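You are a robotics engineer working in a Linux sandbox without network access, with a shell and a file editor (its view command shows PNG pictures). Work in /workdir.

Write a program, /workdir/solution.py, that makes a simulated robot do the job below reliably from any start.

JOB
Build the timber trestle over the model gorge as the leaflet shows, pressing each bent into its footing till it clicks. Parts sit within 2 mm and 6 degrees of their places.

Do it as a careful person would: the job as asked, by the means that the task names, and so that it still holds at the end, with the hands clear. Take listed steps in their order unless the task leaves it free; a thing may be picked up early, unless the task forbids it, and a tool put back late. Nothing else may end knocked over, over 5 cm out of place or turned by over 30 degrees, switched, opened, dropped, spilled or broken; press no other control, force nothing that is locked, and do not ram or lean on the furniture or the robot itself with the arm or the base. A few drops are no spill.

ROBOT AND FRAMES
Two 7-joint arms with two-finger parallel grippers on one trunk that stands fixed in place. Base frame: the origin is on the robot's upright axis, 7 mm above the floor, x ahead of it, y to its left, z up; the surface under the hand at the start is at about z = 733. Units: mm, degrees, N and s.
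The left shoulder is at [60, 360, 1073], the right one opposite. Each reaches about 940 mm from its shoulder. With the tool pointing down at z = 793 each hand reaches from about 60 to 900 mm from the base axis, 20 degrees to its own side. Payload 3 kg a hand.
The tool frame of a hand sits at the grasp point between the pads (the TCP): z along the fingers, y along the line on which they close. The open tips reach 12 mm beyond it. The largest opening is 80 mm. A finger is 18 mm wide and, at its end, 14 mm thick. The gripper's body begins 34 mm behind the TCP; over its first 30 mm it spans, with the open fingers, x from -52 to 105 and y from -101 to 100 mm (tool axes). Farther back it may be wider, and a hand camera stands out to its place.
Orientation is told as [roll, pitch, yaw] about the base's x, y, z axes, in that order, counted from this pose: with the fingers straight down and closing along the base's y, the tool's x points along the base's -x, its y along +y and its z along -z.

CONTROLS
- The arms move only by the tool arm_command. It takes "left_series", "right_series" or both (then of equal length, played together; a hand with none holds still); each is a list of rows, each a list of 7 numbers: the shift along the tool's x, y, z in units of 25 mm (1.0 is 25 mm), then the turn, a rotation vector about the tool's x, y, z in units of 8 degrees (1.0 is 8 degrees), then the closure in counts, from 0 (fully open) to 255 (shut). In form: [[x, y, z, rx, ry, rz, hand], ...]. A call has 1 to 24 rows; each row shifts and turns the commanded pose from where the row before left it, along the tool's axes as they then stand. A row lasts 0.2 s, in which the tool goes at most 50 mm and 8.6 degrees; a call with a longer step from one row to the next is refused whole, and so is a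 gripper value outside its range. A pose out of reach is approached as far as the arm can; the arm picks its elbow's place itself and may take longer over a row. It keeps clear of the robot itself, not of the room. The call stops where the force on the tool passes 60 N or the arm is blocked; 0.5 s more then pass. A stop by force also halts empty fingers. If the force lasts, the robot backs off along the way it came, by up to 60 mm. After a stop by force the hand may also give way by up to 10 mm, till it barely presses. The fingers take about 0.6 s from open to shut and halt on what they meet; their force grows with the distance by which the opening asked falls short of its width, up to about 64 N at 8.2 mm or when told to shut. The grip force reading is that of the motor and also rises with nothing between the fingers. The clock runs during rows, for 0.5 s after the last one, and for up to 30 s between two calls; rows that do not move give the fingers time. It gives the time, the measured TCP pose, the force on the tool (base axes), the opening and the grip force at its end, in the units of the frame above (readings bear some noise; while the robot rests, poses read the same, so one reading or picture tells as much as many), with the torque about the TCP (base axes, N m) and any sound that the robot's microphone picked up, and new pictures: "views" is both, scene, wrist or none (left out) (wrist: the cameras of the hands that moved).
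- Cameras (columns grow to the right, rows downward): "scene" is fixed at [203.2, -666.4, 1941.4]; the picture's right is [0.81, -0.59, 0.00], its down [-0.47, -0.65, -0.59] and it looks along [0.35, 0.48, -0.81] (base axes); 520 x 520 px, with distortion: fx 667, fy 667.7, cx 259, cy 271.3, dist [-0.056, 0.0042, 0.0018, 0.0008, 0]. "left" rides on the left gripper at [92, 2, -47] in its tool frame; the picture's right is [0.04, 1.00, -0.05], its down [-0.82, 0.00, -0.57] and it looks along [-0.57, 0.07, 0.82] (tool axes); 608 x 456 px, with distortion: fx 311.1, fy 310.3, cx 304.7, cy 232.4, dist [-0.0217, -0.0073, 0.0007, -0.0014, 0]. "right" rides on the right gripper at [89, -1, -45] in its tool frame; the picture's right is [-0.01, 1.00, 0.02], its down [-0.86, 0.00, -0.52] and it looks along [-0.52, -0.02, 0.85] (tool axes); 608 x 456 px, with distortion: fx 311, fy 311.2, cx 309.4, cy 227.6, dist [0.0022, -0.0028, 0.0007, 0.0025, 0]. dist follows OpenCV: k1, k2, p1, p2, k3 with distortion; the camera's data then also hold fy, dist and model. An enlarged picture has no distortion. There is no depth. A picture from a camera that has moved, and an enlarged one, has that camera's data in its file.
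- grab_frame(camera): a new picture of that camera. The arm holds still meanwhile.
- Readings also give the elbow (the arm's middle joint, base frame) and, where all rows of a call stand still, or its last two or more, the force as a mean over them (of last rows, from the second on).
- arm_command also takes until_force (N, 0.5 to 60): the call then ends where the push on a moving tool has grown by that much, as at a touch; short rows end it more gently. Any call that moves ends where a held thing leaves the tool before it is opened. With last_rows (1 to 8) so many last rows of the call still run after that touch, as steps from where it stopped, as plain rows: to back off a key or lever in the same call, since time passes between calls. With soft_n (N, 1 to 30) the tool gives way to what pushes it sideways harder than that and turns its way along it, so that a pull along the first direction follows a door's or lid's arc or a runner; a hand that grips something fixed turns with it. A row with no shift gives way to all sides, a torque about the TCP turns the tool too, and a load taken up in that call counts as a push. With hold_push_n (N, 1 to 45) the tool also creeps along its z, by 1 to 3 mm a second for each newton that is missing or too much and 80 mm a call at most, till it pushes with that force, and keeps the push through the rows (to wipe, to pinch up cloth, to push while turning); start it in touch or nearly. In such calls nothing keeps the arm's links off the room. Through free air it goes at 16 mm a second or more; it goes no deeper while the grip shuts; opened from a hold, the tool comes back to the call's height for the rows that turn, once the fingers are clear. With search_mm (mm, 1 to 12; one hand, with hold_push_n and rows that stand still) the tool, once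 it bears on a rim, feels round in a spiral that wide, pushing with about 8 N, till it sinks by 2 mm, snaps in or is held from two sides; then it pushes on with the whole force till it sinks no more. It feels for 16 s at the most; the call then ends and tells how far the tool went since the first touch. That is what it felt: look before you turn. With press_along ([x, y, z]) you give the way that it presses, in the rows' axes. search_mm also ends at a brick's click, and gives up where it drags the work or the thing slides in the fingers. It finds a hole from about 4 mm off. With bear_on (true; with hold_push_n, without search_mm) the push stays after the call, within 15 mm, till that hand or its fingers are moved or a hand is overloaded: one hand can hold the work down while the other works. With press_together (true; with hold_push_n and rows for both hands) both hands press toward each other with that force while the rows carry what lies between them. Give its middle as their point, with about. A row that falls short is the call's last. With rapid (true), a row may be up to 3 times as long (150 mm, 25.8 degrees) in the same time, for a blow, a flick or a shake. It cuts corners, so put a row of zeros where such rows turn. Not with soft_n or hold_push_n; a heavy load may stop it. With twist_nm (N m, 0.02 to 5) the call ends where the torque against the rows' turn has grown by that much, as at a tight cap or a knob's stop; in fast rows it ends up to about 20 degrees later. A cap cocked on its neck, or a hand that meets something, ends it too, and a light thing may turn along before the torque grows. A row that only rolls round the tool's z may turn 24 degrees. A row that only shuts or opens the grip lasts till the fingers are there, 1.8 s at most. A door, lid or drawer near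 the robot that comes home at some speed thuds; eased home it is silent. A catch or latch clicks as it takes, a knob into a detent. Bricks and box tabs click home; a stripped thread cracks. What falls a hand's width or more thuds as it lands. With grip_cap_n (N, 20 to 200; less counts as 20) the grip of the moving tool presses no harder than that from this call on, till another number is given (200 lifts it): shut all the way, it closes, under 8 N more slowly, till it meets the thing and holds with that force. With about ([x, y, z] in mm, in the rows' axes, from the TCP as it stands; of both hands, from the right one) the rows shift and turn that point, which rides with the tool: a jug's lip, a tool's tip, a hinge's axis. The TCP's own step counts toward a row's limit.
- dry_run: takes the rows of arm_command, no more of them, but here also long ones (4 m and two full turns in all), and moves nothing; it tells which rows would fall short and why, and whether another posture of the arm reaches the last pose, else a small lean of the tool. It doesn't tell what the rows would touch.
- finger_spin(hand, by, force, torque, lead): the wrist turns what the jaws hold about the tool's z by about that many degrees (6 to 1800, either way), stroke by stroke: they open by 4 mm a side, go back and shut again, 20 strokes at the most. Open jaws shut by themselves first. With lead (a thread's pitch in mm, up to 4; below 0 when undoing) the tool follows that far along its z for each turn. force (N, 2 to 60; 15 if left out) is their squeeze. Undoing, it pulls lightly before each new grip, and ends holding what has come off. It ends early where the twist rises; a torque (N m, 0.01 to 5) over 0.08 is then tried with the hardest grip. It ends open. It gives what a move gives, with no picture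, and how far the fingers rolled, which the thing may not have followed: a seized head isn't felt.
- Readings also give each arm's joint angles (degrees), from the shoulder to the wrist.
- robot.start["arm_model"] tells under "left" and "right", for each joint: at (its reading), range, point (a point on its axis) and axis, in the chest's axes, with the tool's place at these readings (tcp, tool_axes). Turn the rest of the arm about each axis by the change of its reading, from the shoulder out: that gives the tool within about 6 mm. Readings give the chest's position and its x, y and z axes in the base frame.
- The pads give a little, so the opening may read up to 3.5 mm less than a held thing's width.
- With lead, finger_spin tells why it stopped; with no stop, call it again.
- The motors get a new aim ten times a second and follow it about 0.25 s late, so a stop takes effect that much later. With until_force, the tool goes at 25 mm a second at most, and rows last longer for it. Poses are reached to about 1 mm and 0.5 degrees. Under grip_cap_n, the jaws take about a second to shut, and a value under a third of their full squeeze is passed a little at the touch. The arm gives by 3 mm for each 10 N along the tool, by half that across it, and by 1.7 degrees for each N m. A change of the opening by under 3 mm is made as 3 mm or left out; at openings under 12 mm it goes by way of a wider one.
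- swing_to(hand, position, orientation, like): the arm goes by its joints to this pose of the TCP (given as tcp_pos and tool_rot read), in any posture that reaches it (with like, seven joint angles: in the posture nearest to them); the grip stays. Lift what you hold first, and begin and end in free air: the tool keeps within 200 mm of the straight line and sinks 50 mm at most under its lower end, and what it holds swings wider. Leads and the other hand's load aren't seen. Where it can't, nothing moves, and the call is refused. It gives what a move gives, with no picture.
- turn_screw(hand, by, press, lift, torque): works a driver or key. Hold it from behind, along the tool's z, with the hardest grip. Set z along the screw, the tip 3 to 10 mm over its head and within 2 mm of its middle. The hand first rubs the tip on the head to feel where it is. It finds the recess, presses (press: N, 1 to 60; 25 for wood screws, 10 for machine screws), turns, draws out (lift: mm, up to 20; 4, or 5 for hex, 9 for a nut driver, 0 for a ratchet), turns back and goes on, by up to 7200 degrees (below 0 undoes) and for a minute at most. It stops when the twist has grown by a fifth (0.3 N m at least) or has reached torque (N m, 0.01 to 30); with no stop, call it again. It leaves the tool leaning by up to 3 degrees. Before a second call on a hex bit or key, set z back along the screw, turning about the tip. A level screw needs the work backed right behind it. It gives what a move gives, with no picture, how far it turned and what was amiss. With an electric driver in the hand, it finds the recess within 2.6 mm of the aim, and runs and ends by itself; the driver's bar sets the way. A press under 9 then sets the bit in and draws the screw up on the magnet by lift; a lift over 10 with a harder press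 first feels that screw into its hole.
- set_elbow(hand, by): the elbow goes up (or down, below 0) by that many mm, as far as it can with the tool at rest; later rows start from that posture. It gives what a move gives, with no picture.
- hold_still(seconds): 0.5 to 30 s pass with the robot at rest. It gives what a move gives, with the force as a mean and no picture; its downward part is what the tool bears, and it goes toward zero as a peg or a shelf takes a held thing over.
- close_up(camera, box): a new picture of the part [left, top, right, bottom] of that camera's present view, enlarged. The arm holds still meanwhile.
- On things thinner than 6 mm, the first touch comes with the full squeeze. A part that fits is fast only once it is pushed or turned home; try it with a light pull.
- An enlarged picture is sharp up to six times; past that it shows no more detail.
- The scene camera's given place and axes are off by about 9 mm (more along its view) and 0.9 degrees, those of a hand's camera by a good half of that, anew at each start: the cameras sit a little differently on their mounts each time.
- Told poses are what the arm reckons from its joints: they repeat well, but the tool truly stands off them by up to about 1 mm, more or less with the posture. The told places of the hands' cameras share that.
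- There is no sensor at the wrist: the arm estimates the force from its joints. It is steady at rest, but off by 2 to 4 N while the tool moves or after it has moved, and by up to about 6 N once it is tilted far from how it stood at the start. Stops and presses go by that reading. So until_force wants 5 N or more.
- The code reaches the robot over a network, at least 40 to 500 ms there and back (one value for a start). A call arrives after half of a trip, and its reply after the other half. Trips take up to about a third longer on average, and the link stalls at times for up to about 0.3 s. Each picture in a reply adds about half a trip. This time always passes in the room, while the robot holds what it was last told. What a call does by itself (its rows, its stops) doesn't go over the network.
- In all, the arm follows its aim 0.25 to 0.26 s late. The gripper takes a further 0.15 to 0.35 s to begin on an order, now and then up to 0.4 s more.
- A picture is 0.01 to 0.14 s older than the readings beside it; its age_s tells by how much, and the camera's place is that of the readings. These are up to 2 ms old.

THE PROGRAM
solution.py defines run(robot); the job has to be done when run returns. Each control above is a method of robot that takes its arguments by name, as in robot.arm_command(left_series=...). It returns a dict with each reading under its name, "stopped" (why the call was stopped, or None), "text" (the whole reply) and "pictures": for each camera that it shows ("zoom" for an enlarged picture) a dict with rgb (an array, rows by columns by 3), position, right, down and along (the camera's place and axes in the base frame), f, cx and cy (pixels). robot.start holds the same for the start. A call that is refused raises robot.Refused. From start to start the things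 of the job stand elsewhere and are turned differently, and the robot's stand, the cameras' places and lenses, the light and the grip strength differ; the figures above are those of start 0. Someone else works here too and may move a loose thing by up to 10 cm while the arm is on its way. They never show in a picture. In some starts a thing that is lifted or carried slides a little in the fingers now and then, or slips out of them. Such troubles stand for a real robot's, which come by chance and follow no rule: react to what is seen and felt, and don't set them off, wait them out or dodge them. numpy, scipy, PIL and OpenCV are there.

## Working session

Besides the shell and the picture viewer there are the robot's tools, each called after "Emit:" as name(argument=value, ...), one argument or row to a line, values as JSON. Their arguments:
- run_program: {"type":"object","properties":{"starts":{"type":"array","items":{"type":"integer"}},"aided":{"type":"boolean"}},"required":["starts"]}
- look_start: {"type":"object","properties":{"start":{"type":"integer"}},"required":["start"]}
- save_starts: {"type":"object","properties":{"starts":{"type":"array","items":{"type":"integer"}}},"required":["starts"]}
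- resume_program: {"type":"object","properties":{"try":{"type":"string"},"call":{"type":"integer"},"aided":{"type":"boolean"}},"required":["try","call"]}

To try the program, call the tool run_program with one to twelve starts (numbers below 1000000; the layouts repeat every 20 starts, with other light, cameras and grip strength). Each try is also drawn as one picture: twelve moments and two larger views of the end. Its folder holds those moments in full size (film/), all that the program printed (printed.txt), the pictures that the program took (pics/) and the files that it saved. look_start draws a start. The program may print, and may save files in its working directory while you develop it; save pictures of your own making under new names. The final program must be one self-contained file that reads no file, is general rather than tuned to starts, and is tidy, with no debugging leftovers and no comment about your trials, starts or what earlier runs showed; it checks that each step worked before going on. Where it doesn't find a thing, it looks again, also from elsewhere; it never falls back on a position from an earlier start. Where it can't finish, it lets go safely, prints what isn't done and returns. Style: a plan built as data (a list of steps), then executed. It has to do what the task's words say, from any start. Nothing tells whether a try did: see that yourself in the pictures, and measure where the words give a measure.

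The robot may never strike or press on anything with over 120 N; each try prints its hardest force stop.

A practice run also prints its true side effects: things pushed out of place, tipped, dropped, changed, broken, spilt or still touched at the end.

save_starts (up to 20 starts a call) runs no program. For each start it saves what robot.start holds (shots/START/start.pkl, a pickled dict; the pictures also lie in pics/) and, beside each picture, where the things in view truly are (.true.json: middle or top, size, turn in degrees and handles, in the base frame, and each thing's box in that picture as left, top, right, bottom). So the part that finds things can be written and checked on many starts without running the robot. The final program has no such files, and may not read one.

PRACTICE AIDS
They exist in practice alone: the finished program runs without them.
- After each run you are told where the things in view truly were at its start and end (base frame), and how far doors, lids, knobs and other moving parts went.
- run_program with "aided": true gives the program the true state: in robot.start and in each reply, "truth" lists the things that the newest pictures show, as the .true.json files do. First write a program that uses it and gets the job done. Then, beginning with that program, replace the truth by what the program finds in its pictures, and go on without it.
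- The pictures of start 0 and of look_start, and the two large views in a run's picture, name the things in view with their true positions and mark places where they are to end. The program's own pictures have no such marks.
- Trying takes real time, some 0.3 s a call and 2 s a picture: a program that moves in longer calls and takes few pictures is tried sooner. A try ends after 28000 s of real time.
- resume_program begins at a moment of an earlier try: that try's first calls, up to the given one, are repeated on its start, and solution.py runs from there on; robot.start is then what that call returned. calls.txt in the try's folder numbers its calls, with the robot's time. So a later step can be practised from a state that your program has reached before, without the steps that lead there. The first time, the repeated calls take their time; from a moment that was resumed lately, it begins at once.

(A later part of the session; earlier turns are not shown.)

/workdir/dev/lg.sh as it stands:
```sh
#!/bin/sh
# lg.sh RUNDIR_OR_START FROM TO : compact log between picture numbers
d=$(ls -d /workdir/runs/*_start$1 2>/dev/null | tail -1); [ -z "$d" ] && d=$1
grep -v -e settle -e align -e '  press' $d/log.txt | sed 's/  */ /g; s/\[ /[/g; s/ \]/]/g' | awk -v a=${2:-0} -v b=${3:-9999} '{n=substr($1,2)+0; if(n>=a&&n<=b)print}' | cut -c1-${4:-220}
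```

```bash
cd /workdir
sed -i "s/grep -v -e settle/grep -v -e 'dry run' -e settle/" dev/lg.sh
for s in 7 13 18 14 3 4 8 16; do echo "== $s: $(grep -c 'dry run' runs/019_start$s/log.txt) dry, $(grep -c MOVE runs/019_start$s/log.txt) moves"; grep MOVE runs/019_start$s/log.txt | head -3 | sed 's/  */ /g; s/hand out of reach, approached as far as the arm can: //' | cut -c1-230; done; dev/lg.sh 18 50 70 250 | grep -v 'in hand'
```

```text
== 7: 0 dry, 6 moves
[ 68 765] ** MOVE left None [ 745.9 -56.7 1044.8] [ 330. 500. 1070.] [ 0. 0. -0.] [ 1.5 -1. 1.3] 12.2 ['left row 5 (row 5: the arm is stretched; short by 25.0 mm and 0.0 degrees)']
[ 68 768] ** MOVE right None [ 716.4 -155.2 1028.3] [746.25 -57.4 859.97] [0. 0. 6.39] [-16.7 -24.6 0.2] 0.0 ['right row 8 (row 8: the arm would meet the other arm; short by 8.0 mm and 2.0 degrees)']
[ 68 770] ** MOVE right None [ 716.6 -146.7 1016.1] [746.25 -57.4 851.97] [0. 0. 6.39] [-24.4 -26.7 8.2] 0.0 ['right row 1 (row 1: the arm would meet the other arm; short by 8.0 mm and 1.0 degrees)']
== 13: 0 dry, 6 moves
[ 54 494] ** MOVE left None [ 711.8 -129.1 1044.8] [ 330. 500. 1070.] [0. 0. 0.] [ 1.6 0.9 -0.4] 12.8 ['left row 5 (row 5: the arm is stretched; short by 25.0 mm and 0.0 degrees)']
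[ 54 497] ** MOVE right None [ 644.2 -233.6 1014.3] [ 714.06 -130.31 862.98] [0. 0. 2.32] [ 1.7 -2.1 -0.4] 0.0 ['right row 6 (row 6: the arm would meet the other arm; short by 21.0 mm and 6.0 degrees)']
[ 54 499] ** MOVE right None [ 660.7 -213.4 981. ] [ 714.06 -130.31 854.98] [0. 0. 2.32] [-2.6 -9.3 0. ] 0.0 ['right row 1 (row 1: the arm would meet the other arm; short by 8.0 mm and 1.0 degrees)']
== 18: 472 dry, 5 moves
[ 22 247] ** MOVE right None [ 658.7 -278.9 985.8] [ 656.73 -283.53 979.67] [ -0.57 1.09 -33.09] [-0.2 -0.7 -2.1] 80.0 []
[ 23 250] ** MOVE right None [ 688.7 -361.7 991.2] [ 686.44 -366.4 983.81] [ 3.21 1.44 62.72] [ 2.2 0.3 -2.1] 80.0 []
[ 52 520] ** MOVE left None [ 725.8 -16.8 1070.2] [ 330. 500. 1070.] [0. 0. 0.] [ 0.2 0.7 -0.9] 0.0 ['left row 6 (row 6: joint 4 at its end (1 is at the shoulder); short by 27.0 mm and 0.0 degrees)']
== 14: 0 dry, 0 moves
== 3: 0 dry, 0 moves
== 4: 0 dry, 0 moves
== 8: 0 dry, 2 moves
[ 85 787] ** MOVE right None [ 831.7 -287.7 1070.5] [ 840.11 -287.63 798.78] [ -5. -0.1 -90.78] [-1.1 1.1 1.2] 79.6 []
[ 86 789] ** MOVE right None [ 831. -287.1 1043.1] [ 839.47 -286.68 770.85] [ -5.32 -0.13 -90.71] [-2.1 -1.3 1. ] 50.6 []
== 16: 0 dry, 0 moves
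[50 492] touch [0.19 -0.3 1.72] [0.05 0.29 -0.01] [0.3 -0.5 1.] 0
[52 518] STEP fit the short bent on the right
[52 520] ** MOVE left None [725.8 -16.8 1070.2] [330. 500. 1070.] [0. 0. 0.] [0.2 0.7 -0.9] 0.0 ['left hand out of reach, approached as far as the arm can: row 6 (row 6: joint 4 at its end (1 is at the shoulder); short by 27.0 mm and 0.0 degrees)']
[52 561] !! Setback (fit the short bent on the right): no hand can take it.
[54 572] board [-0.53 0.06 0. 0. -0. 0.1] 0.89
[57 626] found short[647, 166, 766]L1:0.50 short[628, 200, 766]L2:0.58
[57 660] !! Setback (fit the short bent on the right): no hand can take it.
[59 669] board [-0.48 -0.01 0. 0. -0. 0.11] 0.91
[62 715] found short[647, 166, 765]L1:0.50 short[628, 200, 766]L2:0.58
[62 750] !! Setback (fit the short bent on the right): no hand can take it.
[64 759] board [-0.73 0.22 0. -0. -0. 0.11] 0.91
[67 807] found short[647, 166, 765]L1:0.52 short[652, 131, 767]L74:0.73
[67 829] GRASP short bent right 27 from [652. 131. 767.] 74 [21. -30. -5.] [2. -43. 182.] 7 12 to [741. -169. 789.] 0
[67 831] ** MOVE right None [560.4 -31.8 1069.6] [636.72 123.83 833.31] [20.77 -30.27 -4.81] [3.8 2.8 1.2] 79.7 []
[68 832] pregrasp 50 [0.75 0.16 0.05 0.01 0.06 -2.46] 0.2
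[68 832] !! Setback (fit the short bent on the right): it is no longer where it was.
[70 842] board [-0.97 -0.11 0. -0. -0. 0.09] 0.93
```

```bash
cd /workdir && wc -l src/*.py dev/rec.py && cat src/10_geom.py src/20_kit.py
```

```text
   169 src/10_geom.py
   175 src/20_kit.py
   355 src/30_vision.py
   211 src/40_arm.py
   245 src/50_site.py
   173 src/60_grasp.py
   316 src/70_survey.py
   308 src/80_build.py
    54 dev/rec.py
  2006 total
import itertools
from dataclasses import dataclass, replace
from functools import lru_cache

import cv2
import numpy as np
from scipy.optimize import least_squares
from scipy.spatial.transform import Rotation


# ---------------------------------------------------------------- poses (4 x 4, mm and degrees)

def pose(at=(0, 0, 0), turn=None):
    T = np.eye(4)
    T[:3, 3] = at
    if turn is not None:
        T[:3, :3] = turn
    return T


def spin(vector):
    return cv2.Rodrigues(np.radians(np.asarray(vector, float)))[0]


def spin_of(R):
    return Rotation.from_matrix(R[:3, :3]).as_rotvec(degrees=True)


def shift(x=0.0, y=0.0, z=0.0):
    return pose((x, y, z))


def turned(x=0.0, y=0.0, z=0.0):
    return pose(turn=spin((x, y, z)))


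def inverse(T):
    return pose(-T[:3, :3].T @ T[:3, 3], T[:3, :3].T)


def apply(T, points):
    return np.asarray(points, float) @ T[:3, :3].T + T[:3, 3]


def nudged(T, by):
    """T shifted by by[:3] and turned about its own origin by by[3:6], both in the parent's axes."""
    return pose(T[:3, 3] + by[:3], spin(by[3:6]) @ T[:3, :3])


def gap(A, B):
    """Distance and angle between two poses."""
    return np.linalg.norm(A[:3, 3] - B[:3, 3]), np.linalg.norm(spin_of(A[:3, :3].T @ B[:3, :3]))


def between(A, B, share):
    return nudged(A, share * np.r_[B[:3, 3] - A[:3, 3], spin_of(B[:3, :3] @ A[:3, :3].T)])


def unit(v):
    v = np.asarray(v, float)
    return v / np.maximum(np.linalg.norm(v, axis=-1, keepdims=True), 1e-9)


def heading(T):
    return np.degrees(np.arctan2(T[1, 0], T[0, 0]))


def lean(T):
    """Angle between a pose's z axis and the upright."""
    return np.degrees(np.arccos(np.clip(T[2, 2], -1, 1)))


# ---------------------------------------------------------------- solids

def ring(x, y, z, at=(0, 0)):
    return np.array([(at[0] + a * x / 2, at[1] + b * y / 2, z) for a, b in ((-1, -1), (1, -1), (1, 1), (-1, 1))])


def block(x, y, low, high, at=(0, 0), taper=0.0):
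    """A solid is a lower and an upper ring of corners. This one is x by y at its foot."""
    return np.array([ring(x, y, low, at), ring(x - 2 * taper, y - 2 * taper, high, at)])


def drum(lower, upper, low, high, sides=16):
    a = np.arange(sides) * 2 * np.pi / sides
    return np.array([np.c_[r * np.cos(a), r * np.sin(a), np.full(sides, z)] for r, z in ((lower, low), (upper, high))])


def faces(solid):
    """Outward planes (normal, offset) of a solid: its sides, then its foot and its top."""
    low, high = solid
    normals = unit(np.r_[np.cross(np.roll(low, -1, 0) - low, high - low),
                         [np.cross(low[1] - low[0], low[2] - low[1]), np.cross(high[1] - high[0], high[2] - high[1])]])
    points = np.r_[low, low[:1], high[:1]]
    normals *= np.sign(((points - solid.mean((0, 1))) * normals).sum(1))[:, None]
    return np.c_[normals, -(normals * points).sum(1)]


def skin(solids, pitch):
    """Points all over the surfaces of solids."""
    points = []
    for low, high in solids:
        n = len(low)
        quads = [(low[i], low[(i + 1) % n], high[i], high[(i + 1) % n]) for i in range(n)]
        for a, b, c, d in quads + [end[[0, n // 4, 3 * n // 4, n // 2]] for end in (low, high)]:
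            across, up = (int(np.linalg.norm(p - a) / pitch) + 2 for p in (b, c))
            points.append(np.linspace(np.linspace(a, b, across), np.linspace(c, d, across), up).reshape(-1, 3))
    return np.unique(np.concatenate(points).round(2), axis=0)


class Shape:
    """A union of convex solids, with points along the edges of the first `drawn` of them."""

    def __init__(self, solids, drawn=None, step=1.0):
        self.solids = solids
        planes = [faces(s) for s in solids]
        self.planes = np.concatenate(planes)
        self.firsts = np.cumsum([0] + [len(p) for p in planes[:-1]])
        self.corners = np.concatenate([s.reshape(-1, 3) for s in solids])
        self.low, self.high = self.corners.min(0), self.corners.max(0)
        self.middle = (self.low + self.high) / 2
        self.radius = np.linalg.norm(self.corners - self.middle, axis=1).max()
        if drawn != 0:
            self._sample_edges(planes[:drawn], step)

    def _sample_edges(self, planes, step):
        rows, first = [], 0
        for plane in planes:
            n = len(plane) - 2
            for i in range(n):
                j = (i + 1) % n
                for a, b, other, smooth in ((i, j, n, 0), (n + i, n + j, n + 1, 0), (j, n + j, j, n > 4)):
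                    count = int(np.clip(np.linalg.norm(self.corners[first + a] - self.corners[first + b]) / step, 1, 90))
                    rows += [(first + a, first + b, (k + 1) / (count + 1), smooth, *plane[i, :3], *plane[other, :3])
                             for k in range(count)]
            first += 2 * n
        rows = np.array(rows)
        a, b = self.corners[rows[:, 0].astype(int)], self.corners[rows[:, 1].astype(int)]
        points, one, two = a + rows[:, 2:3] * (b - a), rows[:, 4:7], rows[:, 7:10]
        keep = np.all([self.distance(points + 0.04 * p - 0.02 * q) > 0.004 for p, q in ((one, two), (two, one))], 0)
        self.samples = rows[keep, :3]
        self.lengths = np.linalg.norm(b - a, axis=1)[keep]
        self.points, self.along, self.smooth = points[keep], unit(b - a)[keep], rows[keep, 3] > 0
        self.sides = np.array([one[keep], two[keep]])

    def distance(self, points):
        """A lower bound of the distance to the shape; negative inside it."""
        return np.maximum.reduceat(points @ self.planes[:, :3].T + self.planes[:, 3], self.firsts, 1).min(1)

    def hides(self, eye, points, grow=-0.03):
        """Which of the points cannot be seen from the eye."""
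        hidden = np.linalg.norm(np.cross(unit(points - eye), self.middle - eye), axis=1) < self.radius + 2
        if hidden.any():
            start = np.float32(self.planes[:, :3] @ eye + self.planes[:, 3] - grow)
            rate = np.float32(points[hidden] - eye) @ np.float32(self.planes[:, :3].T)
            cut = -start / np.where(np.abs(rate) < 1e-6, 1e-6, rate)
            enter = np.maximum.reduceat(np.where(rate < -1e-6, cut, 0), self.firsts, 1)
            leave = np.minimum.reduceat(np.where(rate < -1e-6, 1, np.minimum(cut, 1)), self.firsts, 1)
            hidden[hidden] = (enter < leave).any(1)
        return hidden

    def edges_seen(self, eye, among=slice(None)):
        """Indices of the edge points that show from the eye."""
        index = np.arange(len(self.points))[among]
        front = (self.sides[:, index] * unit(eye - self.points[index])).sum(2) > 0
        index = index[np.where(self.smooth[index], front[0] ^ front[1], front[0] | front[1])]
        return index[~self.hides(eye, self.points[index])]


# ---------------------------------------------------------------- the kit
# Sizes are those of the kit's drawing; one scale, measured on the gorge, applies to all of them.
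# The gorge's frame lies under its middle on the board: x across it away from the robot, y along it.
# Every part's frame lies under its middle, and is parallel to the gorge's once the part is built in.

FOOTINGS = ((0, 56.5, 16.5), (50, 48.5, 30.5), (-50, 48.5, 30.5), (100, 40.5, 50.5), (-100, 40.5, 50.5))
TERRAIN = ((0, 8), (18, 8), (62, 22), (88, 36), (112, 42), (127, 65.9), (150, 65.9))
HOLDERS = (((-83, 196), 56.5), ((-83, 241), 40.5), ((-83, 286), 40.5), ((30, 241), 48.5), ((30, 286), 48.5))
GRASS = np.array([(x, side * y, z) for x in (-32, 32) for side in (-1, 1)
                  for y, z in ((30, 12), (75, 29), (118, 50), (140, 66))])
RIMS = np.array([(x, y + side * 5.7, top) for y, _, top in FOOTINGS for side in (-1, 1) for x in (-15, 0, 15)])
TRACK_STAND = ((-84, -90), (-84, 90))
BOARD_THICKNESS = 14.0
USUAL_SCALE = 0.955


def walls(x, y, wall_x, wall_y, low, high, at=(0, 0)):
    """Four walls round an opening of x by y."""
    return [solid for side in (-1, 1) for solid in (
        block(x + 2 * wall_x, wall_y, low, high, (at[0], at[1] + side * (y + wall_y) / 2)),
        block(wall_x, y, low, high, (at[0] + side * (x + wall_x) / 2, at[1])))]


def peg(x, y, low, high, at=(0, 0)):
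    return [block(x, y, low, high - 1.5, at), block(x, y, high - 1.5, high, at, taper=1)]


def slab(outline, near, far):
    """A solid from four (x, z) corners, drawn out along y."""
    return np.array([[(x, y, z) for x, z in outline] for y in (near, far)], float)


def terrain_solids():
    return [slab([(side * a, 0), (side * b, 0), (side * b, zb), (side * a, za)], -42, 42)[..., [1, 0, 2]]
            for side in (-1, 1) for (a, za), (b, zb) in itertools.pairwise(TERRAIN)]


def footing_solids():
    return ([solid for y, length, top in FOOTINGS for solid in walls(length, 7.5, 3.85, 3.85, 1, top, (0, y))]
            + [solid for y in (-139, 139) for solid in peg(22, 8, 66.2, 70.5, (0, y))])


@lru_cache(None)
def gorge_shape(scale):
    """The gorge, with the edges of its footings and end pegs."""
    floors = [block(length, 7.5, 1, top - 4.5, (0, y)) for y, length, top in FOOTINGS]
    drawn = footing_solids()
    return Shape([scale * solid for solid in drawn + terrain_solids() + floors], len(drawn), 0.7)


def gorge_bulk(scale):
    """The gorge with its slots filled in."""
    filled = [block(length + 7.7, 15.2, 1, top, (0, y)) for y, length, top in FOOTINGS]
    return Shape([scale * solid for solid in terrain_solids() + filled], drawn=0)


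def holder_solids():
    return [walls(length, 7.5, 3.85, 3.85, -2, 5.8, at) for at, length in HOLDERS]


def fixture_solids():
    """The board, the track's stand, the gorge's corner brackets and the bents' holders."""
    return [block(260, 640, -BOARD_THICKNESS, 0, (-22, 0)), *[block(24, 12, 0, 8, at) for at in TRACK_STAND],
            *[block(29, 29, 0, 8, (x, y)) for x in (-35, 35) for y in (-144, 144)], *itertools.chain(*holder_solids())]


# The leaflet's frame lies at the middle of its lower edge. On the sheet, x runs up and y to the left.
SHEET = turned(y=-60)
PLAN_VIEW = SHEET @ shift(43.6, -95.6)
PLAN_SCALE = 175 / 300
SHEET_FOOT = 4.3


def leaflet_shape(scale):
    """The sheet and, on it, the drawing of the trestle from above."""
    return Shape([scale * apply(SHEET, block(286.4, 400, -0.3, 0, (143.2, 0))),
                  scale * apply(PLAN_VIEW, PLAN_SCALE * block(84, 300, 0, 0.2))], step=3)


def bent_solids(sill, height, cap):
    foot, under = sill / 2 - 3, height - 5
    solids = [block(sill, 7, 0, 6), block(cap, 8, under, height)]
    solids += [np.array([ring(3.8, 3.8, 6, (k * foot, 0)), ring(3.8, 3.8, under, (k * 12, 0))])
               for k in (-1, -1 / 3, 1 / 3, 1)]
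    pegs = [(5.2, -29), (5.2, 29)] if cap > sill else [(18, 0)]
    solids += [solid for length, x in pegs for solid in peg(length, 5.2, height, height + 3.5, (x, 0))]
    storeys = np.linspace((foot, 7), (12, under - 1), 3 if height > 50 else 2)
    braces = [[(-a, za - 1.3), (b, zb - 1.3), (b, zb + 1.3), (-a, za + 1.3)]
              for (a, za), (b, zb) in [*itertools.pairwise(storeys), *zip(storeys[1:-1], storeys[1:-1])]]
    return solids + [slab(brace, 1.9, 2.8) * (side, side, 1) for brace in braces for side in (-1, 1)]


@dataclass
class Grip:
    """Two opposite faces or corners of a part: the point between them, the axis across them and their distance."""
    point: np.ndarray
    axis: np.ndarray
    width: float
    cost: float
    corners: bool = False


class Kind:
    """One sort of part.

    rests: turns that lay it on its other faces; core: points that show its colour; raised: the height of the stand
    that it comes on; period: the pitch at which its looks repeat along its length.
    """

    def __init__(self, name, count, scale, solids, hull, grips, rests, core, colour,
                 symmetry=2, raised=0.0, period=0.0, sketch=None, drawn=None):
        self.name, self.count, self.colour = name, count, colour
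        self.raised, self.period = scale * raised, scale * period
        self.shape = Shape([scale * s for s in solids], drawn, 0.7)
        self.sketch = Shape([scale * s for s in sketch or solids])
        self.hull = Shape([scale * s for s in hull], drawn=0)
        self.skin = skin(self.hull.solids, 5)
        self.core = scale * np.array(core, float)
        self.grips = [Grip(scale * np.array(p, float), unit(a), scale * w, *more) for p, a, w, *more in grips]
        self.twins = [turned(z=360 * k / symmetry) for k in range(symmetry)]
        self.rolls = [turned(z=angle) for angle in ((0, -15, 15, -30, 30, 45) if symmetry == 4 else (0,))]
        self.rests = [self.grounded(turned(*turn)) for turn in [(0, 0, 0), *rests]]

    def grounded(self, turn):
        """The pose with that turn in which the part's middle is over the origin and its lowest point at z = 0."""
        x, y, _ = apply(turn, self.shape.middle)
        return shift(-x, -y, -apply(turn, self.shape.corners)[:, 2].min()) @ turn


def make_kinds(scale):
    X, Y, Z = np.eye(3)
    kinds = []
    for name, count, sill, height, cap in (
            ("tall bent", 1, 56, 72, 34), ("medium bent", 2, 48, 58, 76), ("short bent", 2, 40, 38, 34)):
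        solids = bent_solids(sill, height, cap)
        kinds.append(Kind(
            name, count, scale, solids,
            hull=[np.array([ring(sill + 2, 7, 0), ring(29, 7, height)]), block(cap, 8, height - 5, height + 3.5)],
            grips=[*[((x, 0, height - 2.5), Y, 8, abs(x) / 2) for x in (0, -7, 7)],
                   ((0, 0, height - 2.5), X, cap, 15), ((0, 0, 3), X, sill, 20)],
            rests=[(90, 0, 0)], sketch=solids[:6], drawn=6, colour="dark timber",
            core=[*[k * s[0].mean(0) + (1 - k) * s[1].mean(0) for s in solids[2:6] for k in (0.25, 0.75)],
                  *[(k * (length - 6), 0, z) for length, z in ((sill, 3), (cap, height - 2)) for k in (-0.5, -0.3, 0.3, 0.5)]]))
    kinds.append(Kind(
        "abutment", 2, scale, [*walls(22.6, 8.6, 9.95, 5.95, 0, 5), block(42.5, 20.5, 5, 17.9)],
        hull=[block(42.5, 20.5, 0, 18)],
        grips=[*[((x, 0, z), Y, 20, abs(x) / 3 + (z - 10) / 2) for x in (0, -14, 14) for z in (10, 15)],
               *[((0, 0, z), X, 42, z / 2 - 4) for z in (10, 15)], *[((x, 0, 9), Z, 18, 2 + abs(x) / 3) for x in (0, -14, 14)],
               *[((0, 0, 13), (42, k * y, 0), 47, 25, True) for k in (-1, 1) for y in (12, 20, 28)],
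               *[((0, y, 9), (42, 0, k * z), 46, 25, True) for k in (-1, 1) for y in (-5, 5) for z in (11, 18, 26, 33)]],
        rests=[(90, 0, 0), (180, 0, 0), (0, 90, 0)], sketch=[block(42.5, 20.5, 0, 18)], colour="stone",
        core=[(x, y, z) for x in (-16, 16) for y in (-5, 5) for z in (5, 13)]))
    kinds.append(Kind(
        "stringer", 3, scale, [*walls(8.8, 88, 8.6, 5.4, 0, 9), block(8.8, 20, 0, 9), block(7, 7, 9, 11.9, taper=0.9)],
        hull=[block(26, 99, 0, 9), block(7, 7, 9, 12)],
        grips=[*[((0, y, 7), X, 26, abs(y) / 3) for y in (0, -25, 25)], ((0, 25, 4.5), Z, 9, 10)],
        rests=[(0, 90, 0), (90, 0, 0), (176.5, 0, 0)], colour="light timber",
        core=[(x, y, 6) for x in (-8.5, 8.5) for y in (-42, -21, 0, 21, 42)]))
    kinds.append(Kind(
        "track", 1, scale,
        [block(33, 299, 0, 4), *[block(1.1, 299, 6.2, 8.2, (x, 0)) for x in (-8.8, 8.8)],
         *[block(31, 3.6, 4, 6.2, (0, y)) for y in (-146.25, 146.25)], block(31, 283.1, 4, 6.2)],
        hull=[block(33, 299, 0, 8.3)],
        grips=[((0, y, 4), X, 33, abs(y) / 3) for y in (0, -22, 22, -70, 70, -115, 115, -140, 140)],
        rests=[(0, 180, 0)], raised=8, period=6.5, drawn=5, sketch=[block(32, 299, 0, 6)], colour="sleepers",
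        core=[(x, side * y, 5) for side in (-1, 1) for x in (-4, 4) for y in (40, 110, 140, 146)]))
    kinds.append(Kind(
        "platform", 2, scale, [block(18, 18, 0, 5), drum(5.4, 6.3, 5, 8.3), drum(6.3, 6.3, 8.3, 15), drum(6.3, 5.5, 15, 19)],
        hull=[block(18, 18, 0, 5), drum(6.3, 6.3, 5, 19, 8)],
        grips=[*[((0, 0, 13), axis, 12.4, cost) for axis, cost in ((X, 0), (Y, 0), (X + Y, 2), (X - Y, 2))],
               *[(k * other + 2.5 * Z, axis, 18, 8) for axis, other in ((X, Y), (Y, X)) for k in (-5, 0, 5)]],
        rests=[(104, 0, 0), (180, 0, 0)], colour="red", core=[(0, 0, 12), (0, 0, 15), (0, 0, 17)], symmetry=4))
    return {kind.name: kind for kind in kinds}
```

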